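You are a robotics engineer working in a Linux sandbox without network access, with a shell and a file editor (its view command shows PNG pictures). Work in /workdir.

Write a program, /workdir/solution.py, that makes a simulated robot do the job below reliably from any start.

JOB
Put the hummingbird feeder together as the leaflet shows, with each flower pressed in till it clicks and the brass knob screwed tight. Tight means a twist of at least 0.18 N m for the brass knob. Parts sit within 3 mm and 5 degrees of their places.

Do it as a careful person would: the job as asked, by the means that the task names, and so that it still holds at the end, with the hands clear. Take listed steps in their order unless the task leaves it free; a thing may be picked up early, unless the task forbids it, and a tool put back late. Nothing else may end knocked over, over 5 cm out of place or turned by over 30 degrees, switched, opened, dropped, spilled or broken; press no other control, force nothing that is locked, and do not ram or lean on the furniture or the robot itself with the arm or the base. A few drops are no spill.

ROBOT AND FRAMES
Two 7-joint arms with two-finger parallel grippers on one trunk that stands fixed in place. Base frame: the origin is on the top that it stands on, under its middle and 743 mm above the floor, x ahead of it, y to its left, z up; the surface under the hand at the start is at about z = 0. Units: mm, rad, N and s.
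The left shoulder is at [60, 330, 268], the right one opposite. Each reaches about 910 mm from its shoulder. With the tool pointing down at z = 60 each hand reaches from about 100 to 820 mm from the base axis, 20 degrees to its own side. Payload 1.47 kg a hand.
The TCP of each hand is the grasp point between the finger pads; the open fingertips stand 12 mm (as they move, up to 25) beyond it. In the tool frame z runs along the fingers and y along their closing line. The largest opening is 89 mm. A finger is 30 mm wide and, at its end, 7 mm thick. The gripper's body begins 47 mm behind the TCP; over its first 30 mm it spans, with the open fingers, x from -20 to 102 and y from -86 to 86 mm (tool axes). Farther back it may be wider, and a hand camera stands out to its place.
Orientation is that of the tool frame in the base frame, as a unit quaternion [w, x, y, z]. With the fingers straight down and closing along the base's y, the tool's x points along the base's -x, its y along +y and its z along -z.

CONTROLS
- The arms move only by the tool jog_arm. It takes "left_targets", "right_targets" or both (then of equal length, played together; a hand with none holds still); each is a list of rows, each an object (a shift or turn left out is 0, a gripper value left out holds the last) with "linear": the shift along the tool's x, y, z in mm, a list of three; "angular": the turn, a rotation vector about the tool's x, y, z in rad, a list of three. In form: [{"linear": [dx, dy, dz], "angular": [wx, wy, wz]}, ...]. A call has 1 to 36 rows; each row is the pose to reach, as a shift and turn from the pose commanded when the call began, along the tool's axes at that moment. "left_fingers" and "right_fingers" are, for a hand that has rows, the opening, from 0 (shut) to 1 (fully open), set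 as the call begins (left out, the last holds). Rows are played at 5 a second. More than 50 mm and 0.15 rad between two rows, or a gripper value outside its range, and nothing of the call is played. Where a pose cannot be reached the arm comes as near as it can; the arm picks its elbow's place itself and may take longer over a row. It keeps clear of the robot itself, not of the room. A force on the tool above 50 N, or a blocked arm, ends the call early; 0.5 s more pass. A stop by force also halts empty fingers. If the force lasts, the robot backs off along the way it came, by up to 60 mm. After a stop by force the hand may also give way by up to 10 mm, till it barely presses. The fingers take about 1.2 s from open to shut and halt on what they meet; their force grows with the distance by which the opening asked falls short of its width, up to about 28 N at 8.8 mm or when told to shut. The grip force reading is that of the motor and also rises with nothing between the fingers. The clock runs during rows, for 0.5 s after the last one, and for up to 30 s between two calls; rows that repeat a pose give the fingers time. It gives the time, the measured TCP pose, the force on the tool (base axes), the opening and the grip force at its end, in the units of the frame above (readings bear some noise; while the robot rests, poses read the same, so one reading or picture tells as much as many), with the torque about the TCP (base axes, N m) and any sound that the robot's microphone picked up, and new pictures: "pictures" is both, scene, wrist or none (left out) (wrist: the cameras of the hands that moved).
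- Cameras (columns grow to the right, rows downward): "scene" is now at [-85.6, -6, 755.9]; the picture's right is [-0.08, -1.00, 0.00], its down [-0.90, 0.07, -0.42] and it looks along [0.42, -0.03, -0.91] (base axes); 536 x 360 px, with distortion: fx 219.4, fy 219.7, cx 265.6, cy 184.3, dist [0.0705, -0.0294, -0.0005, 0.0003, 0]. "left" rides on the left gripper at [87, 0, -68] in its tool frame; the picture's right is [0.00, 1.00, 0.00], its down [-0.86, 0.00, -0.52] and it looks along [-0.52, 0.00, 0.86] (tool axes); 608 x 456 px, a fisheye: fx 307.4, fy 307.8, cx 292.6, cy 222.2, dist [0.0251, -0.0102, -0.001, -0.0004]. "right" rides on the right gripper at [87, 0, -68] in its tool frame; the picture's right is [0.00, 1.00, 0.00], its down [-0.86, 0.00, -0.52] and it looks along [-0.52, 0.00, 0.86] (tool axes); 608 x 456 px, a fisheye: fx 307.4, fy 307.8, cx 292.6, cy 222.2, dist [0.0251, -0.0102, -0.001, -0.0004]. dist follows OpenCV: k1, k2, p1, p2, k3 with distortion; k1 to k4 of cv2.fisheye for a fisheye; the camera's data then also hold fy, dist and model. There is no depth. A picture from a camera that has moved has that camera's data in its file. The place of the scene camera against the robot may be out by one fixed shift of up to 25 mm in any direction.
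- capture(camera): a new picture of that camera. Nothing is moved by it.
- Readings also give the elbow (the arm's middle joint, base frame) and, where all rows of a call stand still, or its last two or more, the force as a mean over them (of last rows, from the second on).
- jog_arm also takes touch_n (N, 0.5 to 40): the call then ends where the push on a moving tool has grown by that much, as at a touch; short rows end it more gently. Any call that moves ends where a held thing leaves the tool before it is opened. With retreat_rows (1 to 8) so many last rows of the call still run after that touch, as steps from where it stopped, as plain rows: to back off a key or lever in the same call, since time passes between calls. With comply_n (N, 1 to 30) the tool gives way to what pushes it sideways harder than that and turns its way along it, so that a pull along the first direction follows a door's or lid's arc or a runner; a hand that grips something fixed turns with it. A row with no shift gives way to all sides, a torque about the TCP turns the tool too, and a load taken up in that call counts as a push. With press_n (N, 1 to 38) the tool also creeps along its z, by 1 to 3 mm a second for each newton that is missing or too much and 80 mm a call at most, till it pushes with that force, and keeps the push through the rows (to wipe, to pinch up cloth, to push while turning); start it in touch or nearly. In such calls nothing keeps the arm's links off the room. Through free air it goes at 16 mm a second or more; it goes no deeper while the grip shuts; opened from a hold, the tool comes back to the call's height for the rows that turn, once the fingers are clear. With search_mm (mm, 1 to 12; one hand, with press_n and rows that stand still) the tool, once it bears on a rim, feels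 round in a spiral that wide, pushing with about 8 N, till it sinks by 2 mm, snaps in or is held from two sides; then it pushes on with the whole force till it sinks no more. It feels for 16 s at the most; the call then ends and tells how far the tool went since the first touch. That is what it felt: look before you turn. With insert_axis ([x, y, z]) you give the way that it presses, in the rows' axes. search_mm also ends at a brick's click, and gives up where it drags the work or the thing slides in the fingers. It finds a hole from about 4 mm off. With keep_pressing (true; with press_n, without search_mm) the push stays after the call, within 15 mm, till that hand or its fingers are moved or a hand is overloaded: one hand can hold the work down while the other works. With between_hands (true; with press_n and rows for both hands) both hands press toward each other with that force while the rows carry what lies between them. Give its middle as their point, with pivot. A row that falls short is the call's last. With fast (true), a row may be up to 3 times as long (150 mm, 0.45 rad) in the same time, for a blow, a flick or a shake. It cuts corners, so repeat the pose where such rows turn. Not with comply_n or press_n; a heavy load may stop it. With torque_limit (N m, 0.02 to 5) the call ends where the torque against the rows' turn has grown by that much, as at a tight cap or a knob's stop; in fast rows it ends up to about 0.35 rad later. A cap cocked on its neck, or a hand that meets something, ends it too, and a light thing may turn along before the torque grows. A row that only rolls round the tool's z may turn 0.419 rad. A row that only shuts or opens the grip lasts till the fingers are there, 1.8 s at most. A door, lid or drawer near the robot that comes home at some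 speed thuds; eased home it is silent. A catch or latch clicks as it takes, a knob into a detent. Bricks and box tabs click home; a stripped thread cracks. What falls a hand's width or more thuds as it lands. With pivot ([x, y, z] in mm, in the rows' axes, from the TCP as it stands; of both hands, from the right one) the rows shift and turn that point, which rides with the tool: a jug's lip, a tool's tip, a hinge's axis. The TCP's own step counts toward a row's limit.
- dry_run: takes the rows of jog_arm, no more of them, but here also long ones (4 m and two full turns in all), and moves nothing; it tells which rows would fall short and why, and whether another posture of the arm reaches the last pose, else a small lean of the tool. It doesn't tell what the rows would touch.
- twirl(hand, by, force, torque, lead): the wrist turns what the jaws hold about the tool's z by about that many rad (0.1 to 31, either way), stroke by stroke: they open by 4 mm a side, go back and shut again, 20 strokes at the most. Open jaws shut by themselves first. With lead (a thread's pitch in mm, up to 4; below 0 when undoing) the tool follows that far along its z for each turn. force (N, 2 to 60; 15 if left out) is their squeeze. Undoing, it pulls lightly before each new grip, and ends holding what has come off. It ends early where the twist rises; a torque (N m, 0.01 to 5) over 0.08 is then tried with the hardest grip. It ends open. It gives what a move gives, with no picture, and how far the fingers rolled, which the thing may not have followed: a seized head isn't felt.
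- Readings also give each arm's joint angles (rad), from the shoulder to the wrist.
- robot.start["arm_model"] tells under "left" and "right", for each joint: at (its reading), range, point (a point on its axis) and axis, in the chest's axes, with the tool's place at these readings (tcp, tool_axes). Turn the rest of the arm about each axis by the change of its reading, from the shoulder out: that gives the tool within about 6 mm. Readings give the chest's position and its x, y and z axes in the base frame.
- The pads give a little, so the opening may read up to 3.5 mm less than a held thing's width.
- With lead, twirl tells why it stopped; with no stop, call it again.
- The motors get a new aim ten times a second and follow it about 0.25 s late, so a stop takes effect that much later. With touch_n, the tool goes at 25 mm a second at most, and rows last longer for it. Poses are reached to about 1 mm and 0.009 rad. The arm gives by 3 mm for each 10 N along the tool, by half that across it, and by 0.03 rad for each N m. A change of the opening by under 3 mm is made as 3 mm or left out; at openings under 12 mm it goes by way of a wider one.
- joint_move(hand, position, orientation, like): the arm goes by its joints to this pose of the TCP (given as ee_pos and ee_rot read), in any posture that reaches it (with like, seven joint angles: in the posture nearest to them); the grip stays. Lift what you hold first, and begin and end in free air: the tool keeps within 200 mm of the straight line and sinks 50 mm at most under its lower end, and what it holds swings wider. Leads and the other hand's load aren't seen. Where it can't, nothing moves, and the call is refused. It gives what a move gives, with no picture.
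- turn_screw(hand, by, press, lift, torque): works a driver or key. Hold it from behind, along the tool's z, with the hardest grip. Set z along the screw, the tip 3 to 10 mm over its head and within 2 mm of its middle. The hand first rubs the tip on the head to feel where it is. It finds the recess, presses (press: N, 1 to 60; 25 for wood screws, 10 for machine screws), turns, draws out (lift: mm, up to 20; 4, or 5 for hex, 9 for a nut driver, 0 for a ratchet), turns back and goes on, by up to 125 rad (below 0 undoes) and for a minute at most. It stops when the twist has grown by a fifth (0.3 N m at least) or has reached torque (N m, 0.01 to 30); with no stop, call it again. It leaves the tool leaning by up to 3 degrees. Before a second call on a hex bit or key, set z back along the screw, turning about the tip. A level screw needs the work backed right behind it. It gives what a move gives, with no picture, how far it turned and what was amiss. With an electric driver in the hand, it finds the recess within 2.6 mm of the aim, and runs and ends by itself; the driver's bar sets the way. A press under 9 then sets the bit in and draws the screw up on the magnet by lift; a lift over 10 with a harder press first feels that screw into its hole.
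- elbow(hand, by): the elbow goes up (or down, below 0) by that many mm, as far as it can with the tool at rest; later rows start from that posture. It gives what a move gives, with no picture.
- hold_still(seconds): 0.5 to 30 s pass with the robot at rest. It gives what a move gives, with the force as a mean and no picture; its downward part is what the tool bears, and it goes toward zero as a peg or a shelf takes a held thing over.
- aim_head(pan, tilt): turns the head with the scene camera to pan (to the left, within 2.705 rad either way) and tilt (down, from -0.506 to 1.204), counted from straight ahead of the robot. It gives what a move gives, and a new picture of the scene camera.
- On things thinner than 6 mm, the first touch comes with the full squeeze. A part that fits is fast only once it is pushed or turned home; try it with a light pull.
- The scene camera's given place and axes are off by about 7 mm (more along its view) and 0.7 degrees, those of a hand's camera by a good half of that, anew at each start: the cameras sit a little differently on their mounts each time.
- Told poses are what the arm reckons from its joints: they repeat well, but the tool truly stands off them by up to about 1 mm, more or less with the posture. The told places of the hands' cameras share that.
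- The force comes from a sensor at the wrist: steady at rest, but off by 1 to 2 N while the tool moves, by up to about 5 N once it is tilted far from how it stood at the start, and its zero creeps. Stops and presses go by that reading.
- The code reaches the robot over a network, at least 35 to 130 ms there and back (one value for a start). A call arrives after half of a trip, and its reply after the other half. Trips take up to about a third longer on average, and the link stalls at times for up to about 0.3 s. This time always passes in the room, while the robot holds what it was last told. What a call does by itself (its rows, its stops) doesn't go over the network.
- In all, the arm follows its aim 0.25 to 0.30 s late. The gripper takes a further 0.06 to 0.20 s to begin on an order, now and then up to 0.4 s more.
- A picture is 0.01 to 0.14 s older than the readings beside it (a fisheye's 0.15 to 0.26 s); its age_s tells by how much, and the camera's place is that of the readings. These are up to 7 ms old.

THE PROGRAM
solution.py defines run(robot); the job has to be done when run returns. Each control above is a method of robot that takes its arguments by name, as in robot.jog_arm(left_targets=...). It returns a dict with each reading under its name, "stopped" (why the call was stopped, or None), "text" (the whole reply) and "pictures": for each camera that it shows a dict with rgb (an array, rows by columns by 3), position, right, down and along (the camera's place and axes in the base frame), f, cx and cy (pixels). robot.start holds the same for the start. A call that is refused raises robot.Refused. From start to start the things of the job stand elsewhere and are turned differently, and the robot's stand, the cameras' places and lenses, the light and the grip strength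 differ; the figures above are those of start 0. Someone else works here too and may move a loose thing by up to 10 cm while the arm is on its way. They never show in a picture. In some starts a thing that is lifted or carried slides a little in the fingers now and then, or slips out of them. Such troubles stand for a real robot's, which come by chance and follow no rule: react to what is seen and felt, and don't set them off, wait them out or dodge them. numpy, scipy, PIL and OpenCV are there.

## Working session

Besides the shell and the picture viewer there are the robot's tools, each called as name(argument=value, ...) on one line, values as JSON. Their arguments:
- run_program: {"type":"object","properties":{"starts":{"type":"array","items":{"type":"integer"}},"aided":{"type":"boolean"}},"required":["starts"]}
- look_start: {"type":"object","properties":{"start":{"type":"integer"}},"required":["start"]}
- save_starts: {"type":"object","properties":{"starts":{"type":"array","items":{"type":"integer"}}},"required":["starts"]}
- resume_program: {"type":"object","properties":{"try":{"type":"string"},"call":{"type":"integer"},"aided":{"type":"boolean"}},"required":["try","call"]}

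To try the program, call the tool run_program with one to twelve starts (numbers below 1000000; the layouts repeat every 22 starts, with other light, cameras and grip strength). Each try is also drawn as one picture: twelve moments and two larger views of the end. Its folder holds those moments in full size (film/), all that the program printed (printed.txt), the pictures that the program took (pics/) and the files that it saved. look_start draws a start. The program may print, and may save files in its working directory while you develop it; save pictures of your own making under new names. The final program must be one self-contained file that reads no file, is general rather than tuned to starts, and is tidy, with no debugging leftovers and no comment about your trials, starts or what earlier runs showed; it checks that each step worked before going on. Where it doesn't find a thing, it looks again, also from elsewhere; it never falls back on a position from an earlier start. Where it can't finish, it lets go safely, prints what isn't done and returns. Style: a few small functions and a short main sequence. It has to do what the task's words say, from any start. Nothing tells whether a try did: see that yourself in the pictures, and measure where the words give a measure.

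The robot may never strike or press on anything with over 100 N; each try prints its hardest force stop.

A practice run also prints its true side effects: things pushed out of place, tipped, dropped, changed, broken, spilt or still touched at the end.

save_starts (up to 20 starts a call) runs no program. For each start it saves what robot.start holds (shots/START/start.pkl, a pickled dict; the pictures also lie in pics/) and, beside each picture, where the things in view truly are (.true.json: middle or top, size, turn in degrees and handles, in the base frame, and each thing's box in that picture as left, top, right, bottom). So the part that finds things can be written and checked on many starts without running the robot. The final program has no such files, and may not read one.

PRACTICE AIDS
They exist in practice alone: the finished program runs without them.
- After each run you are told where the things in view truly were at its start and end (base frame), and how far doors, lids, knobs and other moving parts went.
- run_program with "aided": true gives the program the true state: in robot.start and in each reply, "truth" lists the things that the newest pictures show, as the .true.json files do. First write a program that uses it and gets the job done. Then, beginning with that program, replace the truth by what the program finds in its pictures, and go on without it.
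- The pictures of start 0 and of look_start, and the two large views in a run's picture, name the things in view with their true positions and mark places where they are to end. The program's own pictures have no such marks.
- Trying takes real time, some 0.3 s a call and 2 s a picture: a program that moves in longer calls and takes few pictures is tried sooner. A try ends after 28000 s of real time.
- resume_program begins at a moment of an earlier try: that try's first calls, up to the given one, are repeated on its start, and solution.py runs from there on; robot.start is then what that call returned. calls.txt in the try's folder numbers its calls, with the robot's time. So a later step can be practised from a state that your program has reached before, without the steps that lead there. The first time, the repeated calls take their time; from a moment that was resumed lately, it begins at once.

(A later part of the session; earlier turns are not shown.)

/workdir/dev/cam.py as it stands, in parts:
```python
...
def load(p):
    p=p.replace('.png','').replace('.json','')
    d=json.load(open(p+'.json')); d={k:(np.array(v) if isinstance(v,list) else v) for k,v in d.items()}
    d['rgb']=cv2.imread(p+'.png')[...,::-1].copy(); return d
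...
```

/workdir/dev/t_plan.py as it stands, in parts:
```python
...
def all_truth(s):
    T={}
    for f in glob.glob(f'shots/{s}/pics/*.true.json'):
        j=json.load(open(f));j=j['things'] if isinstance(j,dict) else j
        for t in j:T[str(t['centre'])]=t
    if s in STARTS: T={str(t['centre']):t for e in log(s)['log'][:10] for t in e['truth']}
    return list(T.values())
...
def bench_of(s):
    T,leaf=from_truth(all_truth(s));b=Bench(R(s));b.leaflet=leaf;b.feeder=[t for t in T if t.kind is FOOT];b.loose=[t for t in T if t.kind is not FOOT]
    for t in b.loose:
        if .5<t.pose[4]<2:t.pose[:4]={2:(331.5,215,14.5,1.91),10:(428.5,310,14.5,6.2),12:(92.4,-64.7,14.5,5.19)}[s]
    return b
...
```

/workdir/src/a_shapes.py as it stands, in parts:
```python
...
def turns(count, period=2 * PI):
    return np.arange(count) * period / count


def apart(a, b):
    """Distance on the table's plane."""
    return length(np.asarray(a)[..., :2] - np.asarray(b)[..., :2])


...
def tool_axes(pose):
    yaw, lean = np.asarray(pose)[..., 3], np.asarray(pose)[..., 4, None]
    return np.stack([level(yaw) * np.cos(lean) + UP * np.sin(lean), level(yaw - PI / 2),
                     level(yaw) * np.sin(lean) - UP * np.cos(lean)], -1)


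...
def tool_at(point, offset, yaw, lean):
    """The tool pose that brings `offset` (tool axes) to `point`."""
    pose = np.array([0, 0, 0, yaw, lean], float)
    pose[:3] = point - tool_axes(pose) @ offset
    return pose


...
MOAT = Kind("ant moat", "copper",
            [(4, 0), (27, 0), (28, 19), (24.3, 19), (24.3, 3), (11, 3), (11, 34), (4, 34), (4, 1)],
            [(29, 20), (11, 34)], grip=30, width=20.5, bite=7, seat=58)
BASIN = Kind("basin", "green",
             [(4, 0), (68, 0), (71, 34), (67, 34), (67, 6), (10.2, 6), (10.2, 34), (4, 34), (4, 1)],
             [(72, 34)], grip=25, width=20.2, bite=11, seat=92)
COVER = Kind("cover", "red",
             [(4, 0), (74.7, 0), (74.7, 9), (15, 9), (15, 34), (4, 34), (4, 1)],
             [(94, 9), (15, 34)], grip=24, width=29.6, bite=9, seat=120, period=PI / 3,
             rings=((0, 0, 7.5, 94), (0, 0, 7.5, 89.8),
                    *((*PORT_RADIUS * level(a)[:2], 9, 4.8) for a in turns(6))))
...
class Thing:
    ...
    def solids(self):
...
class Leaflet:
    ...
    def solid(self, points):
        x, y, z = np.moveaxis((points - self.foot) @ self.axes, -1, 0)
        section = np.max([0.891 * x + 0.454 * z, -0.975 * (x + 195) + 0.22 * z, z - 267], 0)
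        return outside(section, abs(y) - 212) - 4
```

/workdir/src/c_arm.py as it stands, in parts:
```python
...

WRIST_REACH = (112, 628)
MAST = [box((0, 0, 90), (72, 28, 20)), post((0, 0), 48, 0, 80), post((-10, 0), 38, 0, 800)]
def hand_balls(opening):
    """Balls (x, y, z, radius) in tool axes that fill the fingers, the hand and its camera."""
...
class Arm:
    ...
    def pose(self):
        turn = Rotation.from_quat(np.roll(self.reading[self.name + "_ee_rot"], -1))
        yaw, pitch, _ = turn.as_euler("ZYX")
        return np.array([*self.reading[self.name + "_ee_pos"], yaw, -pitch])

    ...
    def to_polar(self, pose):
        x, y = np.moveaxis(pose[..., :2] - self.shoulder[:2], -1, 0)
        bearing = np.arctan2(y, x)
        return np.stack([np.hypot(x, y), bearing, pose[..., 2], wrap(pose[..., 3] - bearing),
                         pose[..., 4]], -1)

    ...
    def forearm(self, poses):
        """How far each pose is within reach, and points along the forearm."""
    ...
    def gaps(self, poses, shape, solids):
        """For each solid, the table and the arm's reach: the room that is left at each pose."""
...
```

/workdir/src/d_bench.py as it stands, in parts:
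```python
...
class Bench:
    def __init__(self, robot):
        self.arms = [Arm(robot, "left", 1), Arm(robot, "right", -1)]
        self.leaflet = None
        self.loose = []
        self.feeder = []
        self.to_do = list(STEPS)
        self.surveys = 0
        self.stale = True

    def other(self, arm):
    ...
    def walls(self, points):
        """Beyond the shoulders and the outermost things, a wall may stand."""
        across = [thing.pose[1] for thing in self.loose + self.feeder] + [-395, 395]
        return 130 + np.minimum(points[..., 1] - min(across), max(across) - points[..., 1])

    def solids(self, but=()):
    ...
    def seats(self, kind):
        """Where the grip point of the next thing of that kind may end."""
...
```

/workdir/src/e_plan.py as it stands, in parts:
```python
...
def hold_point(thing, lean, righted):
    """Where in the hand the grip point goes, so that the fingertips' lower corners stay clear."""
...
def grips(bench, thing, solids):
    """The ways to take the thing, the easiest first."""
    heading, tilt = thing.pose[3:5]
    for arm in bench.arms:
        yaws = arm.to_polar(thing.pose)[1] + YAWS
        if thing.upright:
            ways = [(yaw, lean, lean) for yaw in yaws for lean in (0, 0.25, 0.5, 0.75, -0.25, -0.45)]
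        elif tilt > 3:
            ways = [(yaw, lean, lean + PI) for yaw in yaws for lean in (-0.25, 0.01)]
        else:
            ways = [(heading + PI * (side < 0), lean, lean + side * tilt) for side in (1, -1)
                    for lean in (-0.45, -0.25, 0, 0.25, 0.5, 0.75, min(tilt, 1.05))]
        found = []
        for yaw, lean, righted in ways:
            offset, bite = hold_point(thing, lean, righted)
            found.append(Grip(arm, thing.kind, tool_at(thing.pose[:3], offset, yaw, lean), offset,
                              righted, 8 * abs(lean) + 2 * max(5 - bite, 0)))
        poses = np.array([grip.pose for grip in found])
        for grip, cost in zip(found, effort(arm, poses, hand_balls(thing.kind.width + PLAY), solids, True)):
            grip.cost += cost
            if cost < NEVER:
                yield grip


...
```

```bash
cd /workdir; cat dev/env.py dev/data.py dev/truth.py dev/t_plan.py
```

```text
exec(open('/workdir/dev/data.py').read())
import os,time
exec(src(*[f for f in ('src/a_shapes.py','src/b_view.py','src/b2_fit.py','src/b3_find.py','src/c_arm.py','src/d_bench.py','src/e_plan.py','src/f_task.py','dev/truth.py') if os.path.exists('/workdir/'+f)]))
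SIDE=dict(left=1,right=-1)
np.set_printoptions(precision=2,suppress=True,linewidth=150)
def draw(v,things,half=None,size=300,centre=None):
    c=v.project(things[0].pose[:3] if centre is None else centre)
    P=[]
    for t in things:
        A=thing_axes(t.pose);P.append(v.project(outline(t.kind,(v.eye-t.pose[:3])@A)@A.T+t.pose[:3]))
    if half is None:
        q=P[0].reshape(-1,2);c=(q.max(0)+q.min(0))/2;half=np.ptp(q,axis=0).max()*.6
    k=size/2/half;M=np.array([[k,0,size/2-k*c[0]],[0,k,size/2-k*c[1]]])
    im=cv2.warpAffine(bgr(v),M,(size,size),flags=cv2.INTER_CUBIC)
    for p in np.vstack(P).mean(1): cv2.circle(im,tuple(np.int32(16*(p*k+M[:,2]))),10,(255,80,0),-1,cv2.LINE_AA,4)
    return im
def calibrated(s):
    d=log(s);V=views_of(d)
    m={h:find_mount([v for v,e in zip(V,d['log']) if e['hand']==h and e['tag']=='survey']) for h in SIDE}
    return d,views_of(d,m),m
MOUNT_AX=np.array([[0,1,0],[-.8562,0,-.5167],[-.5167,0,.8562]]).T
M10=dict(left=np.array([-4.0,-3.0,.6]),right=np.array([-2.6,4.7,1.]))
def loadpic(p):
    p=p.replace('.png','');d=json.load(open(p+'.json')); d={k:(np.array(v) if isinstance(v,list) else v) for k,v in d.items()}
    d['rgb']=cv2.imread(p+'.png')[...,::-1].copy(); return d
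def view_from(c,w,m):
    R=np.column_stack([c['right'],c['down'],c['along']])@MOUNT_AX.T;e=Rotation.from_matrix(R).as_euler('ZYX')
    return View(c,np.array([*(c['position']-R@(86.4,0,-67.6)),e[0],-e[1]]),w,m)
def old(run,i,h,w=88.8): return view_from(loadpic('/workdir/runs/%03d_start10/pics/%03d_%s'%(run,i,h)),w,M10[h])
import pickle,numpy as np,sys,cv2,glob,json
sys.path.insert(0,'/workdir/dev')
from sheet import sheet
STARTS=[0,1,2,3,7,10,11,12,14,15,20,21]
def log(s): return pickle.load(open(f'/workdir/runs/008_start{s}/log.pkl','rb'))
def src(*n):
    return ''.join(open('/workdir/'+f).read() for f in n)
def views_of(d,mounts=None,tag=None):
    return [View(e['pic'],e['q'],e['w'],mounts[e['hand']] if mounts else np.zeros(3)) for e in d['log'] if tag is None or (e['tag']=='survey')==(tag=='survey')]
def bgr(v,g=.8): return np.ascontiguousarray((255*(v.rgb/255)**g).astype(np.uint8)[...,::-1])
NAMES={'feeder foot':FOOT,'ant moat':MOAT,'nectar basin':BASIN,'feeder cover':COVER,'feeder flower':FLOWER,'brass knob':KNOB,'flower holder':HOLDER}
def from_truth(ts):
    things=[];leaf=None
    for t in ts:
        if t['name']=='leaflet':
            f=np.radians(t['yaw']-90); leaf=Leaflet(np.array([*t['centre'][:2],0])+96.5*level(f),f)
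        elif t['name'] in NAMES:
            k=NAMES[t['name']];tl=np.radians(t['tilt'])
            things.append(Thing(k,np.array([*t['centre'][:2],k.rest_height(tl),0,tl,np.radians(t['yaw'])])))
    return things,leaf
exec(open('/workdir/dev/env.py').read())
def all_truth(s):
    T={}
    for f in glob.glob(f'shots/{s}/pics/*.true.json'):
        j=json.load(open(f));j=j['things'] if isinstance(j,dict) else j
        for t in j:T[str(t['centre'])]=t
    if s in STARTS: T={str(t['centre']):t for e in log(s)['log'][:10] for t in e['truth']}
    return list(T.values())
class R:
    def __init__(s,n): s.start=pickle.load(open(f'shots/{n}/start.pkl','rb'))
    def dry_run(s,**k): return dict(text='')
def bench_of(s):
    T,leaf=from_truth(all_truth(s));b=Bench(R(s));b.leaflet=leaf;b.feeder=[t for t in T if t.kind is FOOT];b.loose=[t for t in T if t.kind is not FOOT]
    for t in b.loose:
        if .5<t.pose[4]<2:t.pose[:4]={2:(331.5,215,14.5,1.91),10:(428.5,310,14.5,6.2),12:(92.4,-64.7,14.5,5.19)}[s]
    return b
if __name__=='__main__':
  for s in map(int,sys.argv[1:]):
    b=bench_of(s);o='';t0=time.time()
    if not b.feeder: print(s,'no foot');continue
    for k in STEPS:
        c=[t for t in b.loose if t.kind is k]
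        if not c:
            o+='[no %s] '%k.name
            if k in(MOAT,BASIN,COVER):b.feeder.append(Thing(k,np.array([*b.seats(k)[0],0,0,0])))
            continue
        t=min(c,key=lambda t:(not t.upright,apart(t.pose,b.top.pose)))
        for n in range(4):
            try:g,goal,laid=plan_for(b,t)
            except Trouble as e:o+='!!FAIL %s %s'%(k.name,t.pose[:2]);b.loose.remove(t);break
            P=g.arm.to_polar(g.pose);Q=g.arm.to_polar(goal);b.loose.remove(t);D=direct_plans(b,t,[t])
            if laid or abs(P[4])>.01 or g.cost>25 or not t.upright: o+='\n   %s%.0f@%d,%d %s r%d y%.1f l%.2f c%.0f/%.0f -> r%d y%.1f l%.2f %s '%(k.name,np.degrees(t.pose[4]),*t.pose[:2],g.arm.name[0],P[0],P[3],P[4],g.cost,D[0][0] if D else -1,Q[0],Q[3],Q[4],'RELAY %s'%laid.pose[:2] if laid else '')
            else:o+='%s%.0f '%(g.arm.name[0],D[0][0])
            if laid:b.loose.append(laid);t=laid
            else:b.feeder.append(Thing(k,np.array([*(goal[:3]+tool_axes(goal)@g.offset),0,0,0])));break
    print(s,'%.0fs'%(time.time()-t0),o)
```

```bash
cd /workdir; python - <<'E'
p='src/d_bench.py';s=open(p).read()
s=s.replace("""        self.surveys = 0
        self.stale = True
""","""        self.span = (-395, 395)
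        self.surveys = 0
        self.stale = True
""")
s=s.replace("""        across = [thing.pose[1] for thing in self.loose + self.feeder] + [-395, 395]
        return 130 + np.minimum(points[..., 1] - min(across), max(across) - points[..., 1])
""","""        across = [*self.span, *(thing.pose[1] for thing in self.loose + self.feeder)]
        self.span = min(across), max(across)
        return 130 + np.minimum(points[..., 1] - min(across), max(across) - points[..., 1])
""")
open(p,'w').write(s)
E
export OMP_NUM_THREADS=1; (python dev/t_plan.py 0 1 2 3 4 5 6 7 8 9 10 > v/p1.txt 2>&1 &  python dev/t_plan.py 11 12 13 14 15 16 17 18 19 20 21 > v/p2.txt 2>&1; wait); cat v/p1.txt v/p2.txt
```

```text
0 2s l0 l0 l0 l25 
   flower0@101,227 r r559 y0.5 l0.25 c3/32 -> r301 y-0.5 l0.25  l26 
   flower0@222,400 l r175 y0.0 l-0.25 c2/38 -> r427 y1.8 l-0.25  l35 l37 r2 
1 2s r3 r3 r3 r26 r29 r29 r37 r37 r40 r3 
2 2s l4 l4 r4 r28 l28 l30 r38 r39 
   flower58@331,215 l r278 y-0.9 l0.75 c28/43 -> r577 y0.7 l-0.26  r4 
3 2s l2 l2 r4 l26 r32 
   flower0@111,187 r r518 y-0.3 l-0.25 c2/36 -> r170 y-0.5 l-0.25  l31 l38 l38 
   brass knob0@150,-481 r r175 y0.3 l-0.25 c5/-1 -> r392 y0.0 l-0.25 RELAY [350. -65.] l2 
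4 2s r2 r2 
   cover0@764,-15 r r769 y-0.5 l0.50 c5/20 -> r551 y0.0 l0.50  r26 r29 
   flower0@345,289 r r681 y2.0 l-0.45 c15/56 -> r513 y0.2 l-0.45  
   flower0@105,-143 r r190 y0.0 l-0.25 c2/35 -> r593 y0.5 l-0.25  
   flower0@82,-91 r r238 y-0.3 l-0.25 c3/41 -> r550 y-1.0 l-0.25  
   flower0@118,168 r r502 y0.2 l0.25 c2/41 -> r600 y0.0 l0.25  
   brass knob0@789,-161 r r748 y0.0 l0.25 c5/-1 -> r414 y0.0 l0.25 RELAY [350. -35.] r2 
5 1s r2 r2 
   cover0@774,-157 r r736 y0.0 l0.25 c2/11 -> r555 y0.0 l0.25  l28 r26 r29 r36 r38 
   flower0@84,-153 l r482 y0.8 l-0.25 c3/43 -> r607 y-1.0 l-0.25  l19 
6 2s r2 r2 r2 r26 l28 r29 r36 r36 
   flower0@97,141 r r471 y-0.5 l-0.25 c3/40 -> r217 y0.0 l-0.25  r2 
7 2s r1 r1 r1 
   flower0@390,-111 r r394 y0.0 l-0.25 c2/30 -> r347 y-0.3 l-0.25  r27 r28 r36 r37 r37 r1 
8 1s l25 r2 r2 r26 l29 r29 r38 r38 l39 r7 
9 1s r2 r2 r2 
   flower0@108,-220 l r550 y0.3 l-0.25 c2/33 -> r581 y0.0 l-0.25  r26 r29 
   flower0@57,99 r r428 y-1.3 l-0.25 c5/44 -> r210 y0.3 l-0.25  r37 r38 r2 
10 1s l0 l0 r0 
   flower0@86,-56 l r385 y0.5 l-0.25 c3/30 -> r389 y0.0 l-0.25  l26 l30 
   flower0@221,409 l r177 y0.0 l-0.25 c3/36 -> r419 y1.5 l-0.25  l35 
   flower58@428,310 l r386 y-0.0 l-0.45 c11/43 -> r464 y-0.5 l0.56  r0 
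11 2s r4 r4 r4 r28 l30 r31 r37 
   flower180@456,21 l r502 y0.0 l0.01 c6/-1 -> r509 y0.5 l1.08 RELAY [ 350. -110.] 
   flower58@350,-110 l r542 y0.5 l-0.45 c11/49 -> r649 y0.0 l0.56  
   flower180@179,93 l r265 y0.0 l0.01 c6/-1 -> r509 y0.5 l1.08 RELAY [ 350. -110.] 
   flower58@350,-110 r r371 y-1.1 l-0.45 c14/49 -> r218 y0.8 l0.56  r4 
12 1s l7 r2 
   cover0@795,-116 r r763 y0.0 l0.50 c4/18 -> r529 y0.0 l0.50  r26 r28 r28 l40 r36 
   flower58@92,-64 r r248 y0.7 l1.01 c44/55 -> r577 y0.2 l0.00  
   brass knob0@574,8 r r615 y1.2 l-0.45 c12/-1 -> r416 y0.0 l-0.45 RELAY [350. -35.] r2 
13 1s r5 
   basin0@107,-149 r r185 y0.0 l-0.25 c2/13 -> r185 y0.0 l-0.25  r5 
   flower0@327,-218 r r288 y0.0 l-0.25 c2/33 -> r235 y0.0 l-0.25  l31 r31 r41 r40 r42 r5 
14 1s l5 l5 l5 l28 l32 l32 l38 l40 l43 l5 
15 1s r1 r1 r1 r25 r27 r30 r31 r37 
   flower180@459,100 l r460 y0.0 l0.01 c6/-1 -> r484 y0.5 l1.08 RELAY [350. -80.] 
   flower58@350,-80 l r517 y0.5 l-0.45 c14/51 -> r609 y-0.3 l0.56  r1 
16 1s 
   ant moat0@88,42 r r372 y-0.5 l-0.25 c3/-1 -> r445 y0.0 l-0.25 RELAY [350.  10.] l1 l1 r3 r28 l27 l28 l35 l37 l37 r3 
17 1s r5 r5 r5 r30 l30 
   flower0@64,54 r r384 y-0.7 l-0.45 c10/49 -> r149 y0.7 l-0.45  r38 r40 l41 r5 
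18 1s r0 r0 
   cover0@232,-393 r r181 y0.0 l-0.25 c2/8 -> r398 y0.0 l-0.25  
   flower0@420,13 r r495 y0.0 l-0.25 c2/30 -> r356 y0.3 l-0.25  r29 r29 r30 l38 
   flower0@112,215 r r548 y0.5 l0.25 c2/39 -> r404 y-1.0 l0.25  r0 
19 2s r1 r1 r1 l34 r26 
   flower0@100,143 r r473 y-0.3 l-0.25 c2/33 -> r240 y0.3 l-0.25  l37 l38 
   flower0@217,390 r r738 y0.0 l0.25 c2/39 -> r290 y-0.7 l0.25  
   brass knob0@454,-208 r r412 y-1.3 l-0.25 c12/-1 -> r423 y0.0 l-0.25 RELAY [350. -20.] r1 
20 1s r4 r4 
   cover0@822,60 l r806 y0.0 l0.50 c8/25 -> r617 y0.0 l0.50  r27 l28 r31 r37 
   flower0@64,-149 l r479 y-1.2 l0.25 c5/46 -> r617 y1.0 l0.25  
   flower180@225,171 r r527 y0.2 l0.01 c6/-1 -> r415 y0.0 l1.08 RELAY [350.  -5.] 
   flower58@350,-5 r r452 y0.0 l-0.45 c10/44 -> r586 y0.3 l0.56  l5 
21 2s r3 r3 !!FAIL cover [847. -50.]r10 r1 r13 r14 r22 r17 
   brass knob0@828,90 l r800 y0.0 l0.50 c10/-1 -> r492 y0.0 l0.50 RELAY [380. -50.] r2 
```

```bash
cd /workdir; export OMP_NUM_THREADS=1; cat > v/t.py <<'E'
__name__='x'
exec(open('/workdir/dev/t_plan.py').read())
for s in (0,22):
    print(s,[(t['name'][-5:],np.round(t['centre'][:2]).tolist()) for t in all_truth(s)][:8])
b=bench_of(21)
print(b.leaflet,[(t.kind.name,t.pose[:2]) for t in b.loose+b.feeder])
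t=[t for t in b.loose if t.kind is COVER][0]
for arm in b.arms:
  for lean in (.5,.65,.75,.9,1.0):
    yaw=arm.to_polar(t.pose)[1]
    off,bite=hold_point(t,lean,lean);p=tool_at(t.pose[:3],off,yaw,lean)
    print(arm.name,lean,off,bite,arm.gaps(np.array([p]),hand_balls(42),b.solids([t])).T)
E
python v/t.py
```

```text
0 [(' foot', [149.0, -95.0]), (' moat', [453.0, 131.0]), ('basin', [251.0, 106.0]), ('cover', [258.0, -325.0]), ('lower', [439.0, 361.0]), ('lower', [101.0, 227.0]), ('lower', [222.0, 400.0]), ('lower', [360.0, 366.0])]
22 [(' foot', [149.0, -95.0]), (' moat', [453.0, 131.0]), ('basin', [251.0, 106.0]), ('cover', [258.0, -325.0]), ('lower', [439.0, 361.0]), ('lower', [101.0, 227.0]), ('lower', [222.0, 400.0]), ('lower', [360.0, 366.0])]
Leaflet(foot=array([649.68, 179.51,   0.  ]), facing=np.float64(-1.5533430342749532)) [('ant moat', array([494.,  -1.])), ('basin', array([ 398., -143.])), ('cover', array([847., -50.])), ('flower', array([ 84., -70.])), ('flower', array([382., 170.])), ('flower', array([515.,  67.])), ('flower', array([170., 213.])), ('flower', array([135., -86.])), ('flower', array([404.,  93.])), ('brass knob', array([828.,  90.])), ('flower holder', array([235., -30.])), ('foot', array([ 601., -146.]))]
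left 0.5 [-8.   0.  18.6] 6.431327917014408 [[-80.3   81.59 639.79  84.73]]
left 0.65 [-8.    0.   19.05] 5.983911704433686 [[-54.87  75.73 604.46  77.12]]
left 0.75 [-8.    0.   19.25] 5.779134902441529 [[-41.76  69.74 582.85  71.92]]
left 0.9 [-8.    0.   19.37] 5.657424771342072 [[-28.78  52.68 553.99  64.09]]
left 1.0 [-8.    0.   19.28] 5.755487386544015 [[-25.    40.54 537.47  58.98]]
right 0.5 [-8.   0.  18.6] 6.431327917014408 [[-41.77  81.59 601.18  92.4    3.44]]
right 0.65 [-8.    0.   19.05] 5.983911704433686 [[  9.75  75.73 565.84  93.95  -6.17]]
right 0.75 [-8.    0.   19.25] 5.779134902441529 [[ 16.2   69.74 544.24  94.87  71.25 -28.99]]
right 0.9 [-8.    0.   19.37] 5.657424771342072 [[ 22.47  52.68 515.37  96.04  38.32  20.32 -47.73]]
right 1.0 [-8.    0.   19.28] 5.755487386544015 [[ 24.16  40.54 498.85  96.53  12.65  -5.35 -54.42]]
```

```bash
cd /workdir; export OMP_NUM_THREADS=1; cat > v/t.py <<'E'
__name__='x'
exec(open('/workdir/dev/t_plan.py').read())
b=bench_of(21)
for k in (MOAT,BASIN):
    b.loose=[t for t in b.loose if t.kind is not k];b.feeder.append(Thing(k,np.array([*b.seats(k)[0],0,0,0])))
t=[t for t in b.loose if t.kind is COVER][0]
arm=b.arms[1]
for lean in (.5,.55,.6,.65,.7,.75,.8,.9,1.0):
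    o=''
    for dy in np.arange(-.5,.51,.125):
        yaw=arm.to_polar(t.pose)[1]+dy
        off,bite=hold_point(t,lean,lean);p=tool_at(t.pose[:3],off,yaw,lean)
        g=arm.gaps(np.array([p]),hand_balls(42),b.solids([t]))[:,0]
        o+=' %4.0f/%4.0f'%(arm.forearm(p[None])[0][0],g[1:].min())
    print(lean,o)
print(pickle.load(open('shots/21/start.pkl','rb'))['arm_model']['right'])
E
python v/t.py
```

```text
0.5   -35/  23  -29/  15  -25/   9  -23/   5  -22/   3  -23/   4  -25/   6  -29/  10  -35/  16
0.55   -27/  18  -21/  10  -16/   9  -14/   6  -13/   5  -14/   5  -16/   5  -21/   3  -27/   9
0.6   -20/  16  -13/  11   -8/   6   -5/   3   -4/   1   -5/   1   -8/   2  -13/   5  -20/   7
0.65   -13/  16   -6/   9   -0/   3    3/  -2    3/  -6    3/  -5   -0/  -2   -6/   1  -13/   6
0.7    -6/  14    1/   6    6/  -4    9/ -13   10/ -18    9/ -18    6/ -11    1/  -2   -6/   4
0.75    -1/   4    7/  -2   12/ -12   15/ -23   16/ -29   15/ -28   12/ -21    7/  -8   -1/   2
0.8     5/  -6   12/ -12   18/ -18   21/ -29   22/ -36   21/ -36   18/ -28   12/ -14    5/  -6
0.9    13/ -26   21/ -33   26/ -40   28/ -46   29/ -48   28/ -48   26/ -40   21/ -33   13/ -26
1.0    19/ -46   26/ -54   30/ -63   32/ -70   32/ -73   32/ -70   30/ -63   26/ -54   19/ -46
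{'at': [1.5687, -0.8025, -0.9807, 2.17346, -0.64141, 1.50796, -2.32722], 'range': [[-3.05433, 3.05433], [-2.02458, 2.05949], [-3.05433, 3.05433], [-0.05236, 3.15905], [-3.05433, 3.05433], [-1.65806, 3.10669], [-3.05433, 3.05433]], 'point': [[60.0, -330.0, 0.0], [60.0, -330.0, 0.0], [59.6, -540.7, 203.7], [103.2, -520.5, 224.7], [374.6, -301.2, 264.6], [374.6, -301.2, 264.6], [426.8, -246.1, 167.5]], 'axis': [[0.0, 0.0, 1.0], [-1.0, 0.002, 0.0], [-0.0015, -0.7191, 0.6949], [-0.5552, 0.5786, 0.5975], [0.686, 0.7248, -0.0643], [-0.7262, 0.6874, 0.0004], [-0.0013, -0.0007, -1.0]], 'slides': [False, False, False, False, False, False, False], 'tcp': [426.6, -246.2, 17.7], 'tool_axes': [[-1.0, 0.0015, 0.0013], [0.0015, 1.0, -0.0007], [-0.0013, -0.0007, -1.0]]}
```

look_start(start=21)

```text
clock: 0.0
left_ee_pos: [376.6, 106.6, 326.6]
left_ee_rot: [0.0, 0.001, 1.0, 0.0]
left_force: [0.0, 0.0, 0.0]
left_ft_torque: [0.0, 0.0, 0.0]
left_width: 88.8
left_grasp_force: 0.1
left_joint angles: [0.775, -0.314, -0.136, 2.073, -0.042, 1.379, -2.489]
left_elbow: [35.9, 363.9, 563.0]
right_ee_pos: [426.6, -246.4, 285.7]
right_ee_rot: [-0.001, 0.001, 1.0, 0.0]
right_force: [0.0, 0.0, 0.0]
right_ft_torque: [0.0, 0.0, 0.0]
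right_width: 88.8
right_grasp_force: 0.1
right_joint angles: [1.569, -0.803, -0.981, 2.173, -0.642, 1.508, -2.327]
right_elbow: [103.1, -521.0, 493.1]
chest position: [0.1, -0.0, 268.0]
chest axes: [[1.0, -0.0004, 0.0], [0.0004, 1.0, 0.0], [0.0, 0.0, 1.0]]
head pan, tilt: [0.01, 1.019]
pictures: runs/009_start21/pics/000_scene.png, runs/009_start21/pics/000_right.png, runs/009_start21/pics/000_left.png
```

View /workdir/runs/009_start21/pics/000_scene.png

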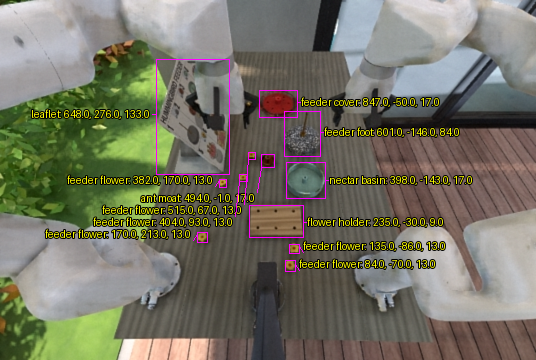

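```bash
cd /workdir; grep -l twirl runs/*/calls.txt; grep -h -i -A14 "twirl" runs/00[4-7]*/printed.txt | head -70; cat dev/base1.py | head -40; python - <<'E'
import pickle
d=pickle.load(open('/workdir/runs/008_start0/log.pkl','rb'))
print([(e['tag'],round(e['w'])) for e in d['log']])
E
```

```text
runs/006_start10/calls.txt
twirl 341.7 [264.5, -59.6, 186.1] F [0.2, -0.2, -0.2] Tz 0.0 w 44.4 0.0 fingers rolled: 21.118 strokes: 7
[('r foot', [265.0, -60.0, 84.0], -93.0, 0), ('t moat', [265.0, -60.0, 75.0], 23.0, 0), (' basin', [265.0, -60.0, 109.0], -89.0, 0), (' cover', [266.0, -60.0, 137.0], 78.0, 0), ('flower', [276.0, -11.0, 134.0], -55.0, 0), ('flower', [228.0, -26.0, 134.0], 1.0, 0), ('flower', [218.0, -75.0, 135.0], 55.0, 0), ('s knob', [265.0, -60.0, 170.0], 94.0, 0)]
twirl 405.3 [265.0, -58.9, 182.8] F [0.2, -0.4, -0.2] Tz -0.01 w 44.4 0.0 fingers rolled: 16.057 strokes: 6
[('r foot', [265.0, -60.0, 84.0], -93.0, 0), ('t moat', [265.0, -60.0, 75.0], 23.0, 0), (' basin', [265.0, -60.0, 109.0], -89.0, 0), (' cover', [266.0, -60.0, 137.0], 78.0, 0), ('flower', [276.0, -11.0, 134.0], -55.0, 0), ('flower', [228.0, -26.0, 134.0], 1.0, 0), ('flower', [218.0, -75.0, 135.0], 55.0, 0), ('s knob', [265.0, -60.0, 167.0], -107.0, 0)]
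twirl 429.3 [264.6, -59.4, 182.7] F [0.5, -0.4, -0.3] Tz -0.02 w 44.4 0.1 fingers rolled: 0.82 strokes: 2 stopped: the twist at the wrist rose to the torque asked for
[('r foot', [265.0, -60.0, 84.0], -93.0, 0), ('t moat', [265.0, -60.0, 75.0], 23.0, 0), (' basin', [265.0, -60.0, 109.0], -89.0, 0), (' cover', [266.0, -60.0, 137.0], 78.0, 0), ('flower', [276.0, -11.0, 134.0], -55.0, 0), ('flower', [228.0, -26.0, 134.0], 1.0, 0), ('flower', [218.0, -75.0, 135.0], 55.0, 0), ('s knob', [265.0, -60.0, 166.0], -158.0, 0)]
[('r foot', [265.0, -60.0, 84.0], -93.0, 0), ('t moat', [265.0, -60.0, 75.0], 23.0, 0), (' basin', [265.0, -60.0, 109.0], -89.0, 0), (' cover', [266.0, -60.0, 137.0], 78.0, 0), ('flower', [276.0, -11.0, 134.0], -55.0, 0), ('flower', [228.0, -26.0, 134.0], 1.0, 0), ('flower', [218.0, -75.0, 135.0], 55.0, 0), ('s knob', [265.0, -60.0, 166.0], -158.0, 0)]
import numpy as np, cv2, time, json
from scipy.spatial.transform import Rotation
SHOULDER={'left':np.array([60.,330,268]),'right':np.array([60.,-330,268])}
SIDE={'left':1,'right':-1}
def wrap(a): return (a+np.pi)%(2*np.pi)-np.pi
def frame(q):
    T=np.eye(4);T[:3,:3]=Rotation.from_euler('ZYX',[q[3],-q[4],np.pi]).as_matrix();T[:3,3]=q[:3];return T
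def polar(h,q):
    d=np.array(q[:2])-SHOULDER[h][:2];a=np.arctan2(d[1],d[0]);return np.array([np.hypot(*d),a,q[2],wrap(q[3]-a),q[4]])
def cart(h,p): return np.array([*(SHOULDER[h][:2]+p[0]*np.array([np.cos(p[1]),np.sin(p[1])])),p[2],p[3]+p[1],p[4]])
class Bot:
    def __init__(s,r): s.r=r;s.last=r.start
    def T(s,h):
        T=np.eye(4);T[:3,:3]=Rotation.from_quat(s.last[h+'_ee_rot'],scalar_first=True).as_matrix();T[:3,3]=s.last[h+'_ee_pos'];return T
    def q(s,h):
        T=s.T(h);e=Rotation.from_matrix(T[:3,:3]).as_euler('ZYX');return np.array([*T[:3,3],e[0],-e[1]])
    def path(s,h,q,H,ds=45,da=.135):
        a,b=polar(h,s.q(h)),polar(h,q)
        j7=SIDE[h]*s.last[h+'_joint angles'][6]; a[3]=j7+wrap(a[3]-j7)
        W=[a,a.copy(),b.copy(),b];W[1][2]=max(H,a[2]);W[2][2]=max(H,b[2]);out=[]
        for u,v in zip(W,W[1:]):
            c=np.array([cart(h,p) for p in np.linspace(u,v,21)]);d=np.diff(c,axis=0)*20
            n=int(np.ceil(max(np.linalg.norm(d[:,:3],axis=1).max()/ds,np.linalg.norm(d[:,3:],axis=1).max()/da)))
            out+=[cart(h,p) for p in np.linspace(u,v,n+1)[1:]]
        return out
    def rows(s,h,P):
        I=np.linalg.inv(s.T(h));return [dict(linear=D[:3,3].tolist(),angular=Rotation.from_matrix(D[:3,:3]).as_rotvec().tolist()) for D in (I@frame(q) for q in P)]
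    def play(s,h,P,w=None,tag=None,**kw):
        for i in range(0,len(P),36):
            a={h+'_targets':s.rows(h,P[i:i+36])}
            if w is not None:a[h+'_fingers']=min(1,w/89)
            s.last=s.r.jog_arm(**a,**kw)
            if s.last['stopped']:break
        if tag or s.last['stopped'] or 'reach' in s.last['text']: show(s,h,tag,P[-1])
    def go(s,h,q,H=0,**kw):
        P=s.path(h,q,H);s.play(h,P+[P[-1]]*2,**kw)
    def dry(s,h,q,H=0): return s.r.dry_run(**{h+'_targets':s.rows(h,s.path(h,q,H,120,.5))})
    def cap(s,h): return s.r.capture(camera=h)
def show(b,h,tag,q=None):
    r=b.last
[('survey', 89), ('survey', 89), ('survey', 89), ('survey', 89), ('survey', 89), ('survey', 89), ('survey', 89), ('survey', 89), ('survey', 89), ('survey', 89), (('brass knob', array([ 270.        , -538.        ,    9.        ,    0.        ,
          0.        ,    1.81514242])), 41), (('brass knob', array([ 270.        , -538.        ,    9.        ,    0.        ,
          0.        ,    1.81514242])), 41), (('cover', array([ 258.        , -325.        ,   23.        ,    0.        ,
          0.        ,   -0.52359878])), 41), (('foot', array([ 1.49000000e+02, -9.50000000e+01,  0.00000000e+00,  0.00000000e+00,
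        0.00000000e+00,  8.72664626e-02])), 41), (('basin', array([251.        , 106.        ,  25.        ,   0.        ,
         0.        ,   2.89724656])), 32), (('ant moat', array([453.        , 131.        ,  30.        ,   0.        ,
         0.        ,   0.97738438])), 32), (('flower', array([453.        , 262.        ,  21.        ,   0.        ,
         0.        ,   0.73303829])), 41), (('flower', array([439.        , 361.        ,  21.        ,   0.        ,
         0.        ,   0.80285146])), 41), (('flower', array([360.        , 366.        ,  21.        ,   0.        ,
         0.        ,  -1.20427718])), 41)]
```

```bash
cd /workdir; export OMP_NUM_THREADS=1; sed -i 's/WRIST_REACH = (112, 628)/WRIST_REACH = (112, 634)/' src/c_arm.py; sed -i 's/for lean in (0, 0.25, 0.5, 0.75, -0.25, -0.45)\]/for lean in (0, 0.25, 0.5, 0.72, -0.25, -0.45)]/' src/e_plan.py; cat > v/t.py <<'E'
__name__='x'
exec(open('/workdir/dev/t_plan.py').read())
for s in range(22):
    b=bench_of(s);f=b.feeder[0].pose
    P=np.array([[f[0],f[1],183,y,0] for y in turns(24)]);sh=hand_balls(44)
    hand=P[:,None,:3]+sh[:,:3]@tool_axes(P).transpose(0,2,1)
    print(s,f[:2],'leaf %.0f mast %.0f'%((b.leaflet.solid(hand)-sh[:,3]).min(),(MAST[2](hand)-sh[:,3]).min()),'r',[round(apart(f,a.shoulder)) for a in b.arms])
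E
python v/t.py; python dev/t_plan.py 21; tail -5 runs/006_start10/calls.txt
```

```text
0 [149. -95.] leaf 250 mast 33 r [434, 251]
1 [ 299. -346.] leaf 195 mast 312 r [717, 240]
2 [ 237. -232.] leaf 282 mast 187 r [589, 202]
3 [ 201. -184.] leaf 293 mast 128 r [533, 203]
4 [561. -96.] leaf 260 mast 427 r [658, 553]
5 [540. -53.] leaf 251 mast 401 r [614, 554]
6 [ 307. -234.] leaf 197 mast 243 r [616, 265]
7 [ 350. -251.] leaf 167 mast 287 r [649, 301]
8 [ 301. -256.] leaf 225 mast 251 r [634, 252]
9 [ 307. -252.] leaf 197 mast 254 r [632, 259]
10 [265. -60.] leaf 219 mast 130 r [441, 339]
11 [ 257. -308.] leaf 264 mast 256 r [668, 198]
12 [ 548. -120.] leaf 303 mast 419 r [664, 531]
21 2s r3 r3 
   cover0@847,-50 r r829 y-0.5 l0.72 c18/39 -> r564 y0.0 l0.72  r27 r30 r30 r37 r45 r39 
   brass knob0@828,90 l r800 y0.0 l0.50 c9/-1 -> r492 y0.0 l0.50 RELAY [380. -50.] r3 
184 405.4 s capture
185 429.3 s twirl
186 429.4 s capture
187 430.6 s jog_arm
188 430.6 s captureTraceback (most recent call last):
  File "/workdir/v/t.py", line 7, in <module>
    print(s,f[:2],'leaf %.0f mast %.0f'%((b.leaflet.solid(hand)-sh[:,3]).min(),(MAST[2](hand)-sh[:,3]).min()),'r',[round(apart(f,a.shoulder)) for a in b.arms])
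                                          ^^^^^^^^^^^^^^^
AttributeError: 'NoneType' object has no attribute 'solid'
```

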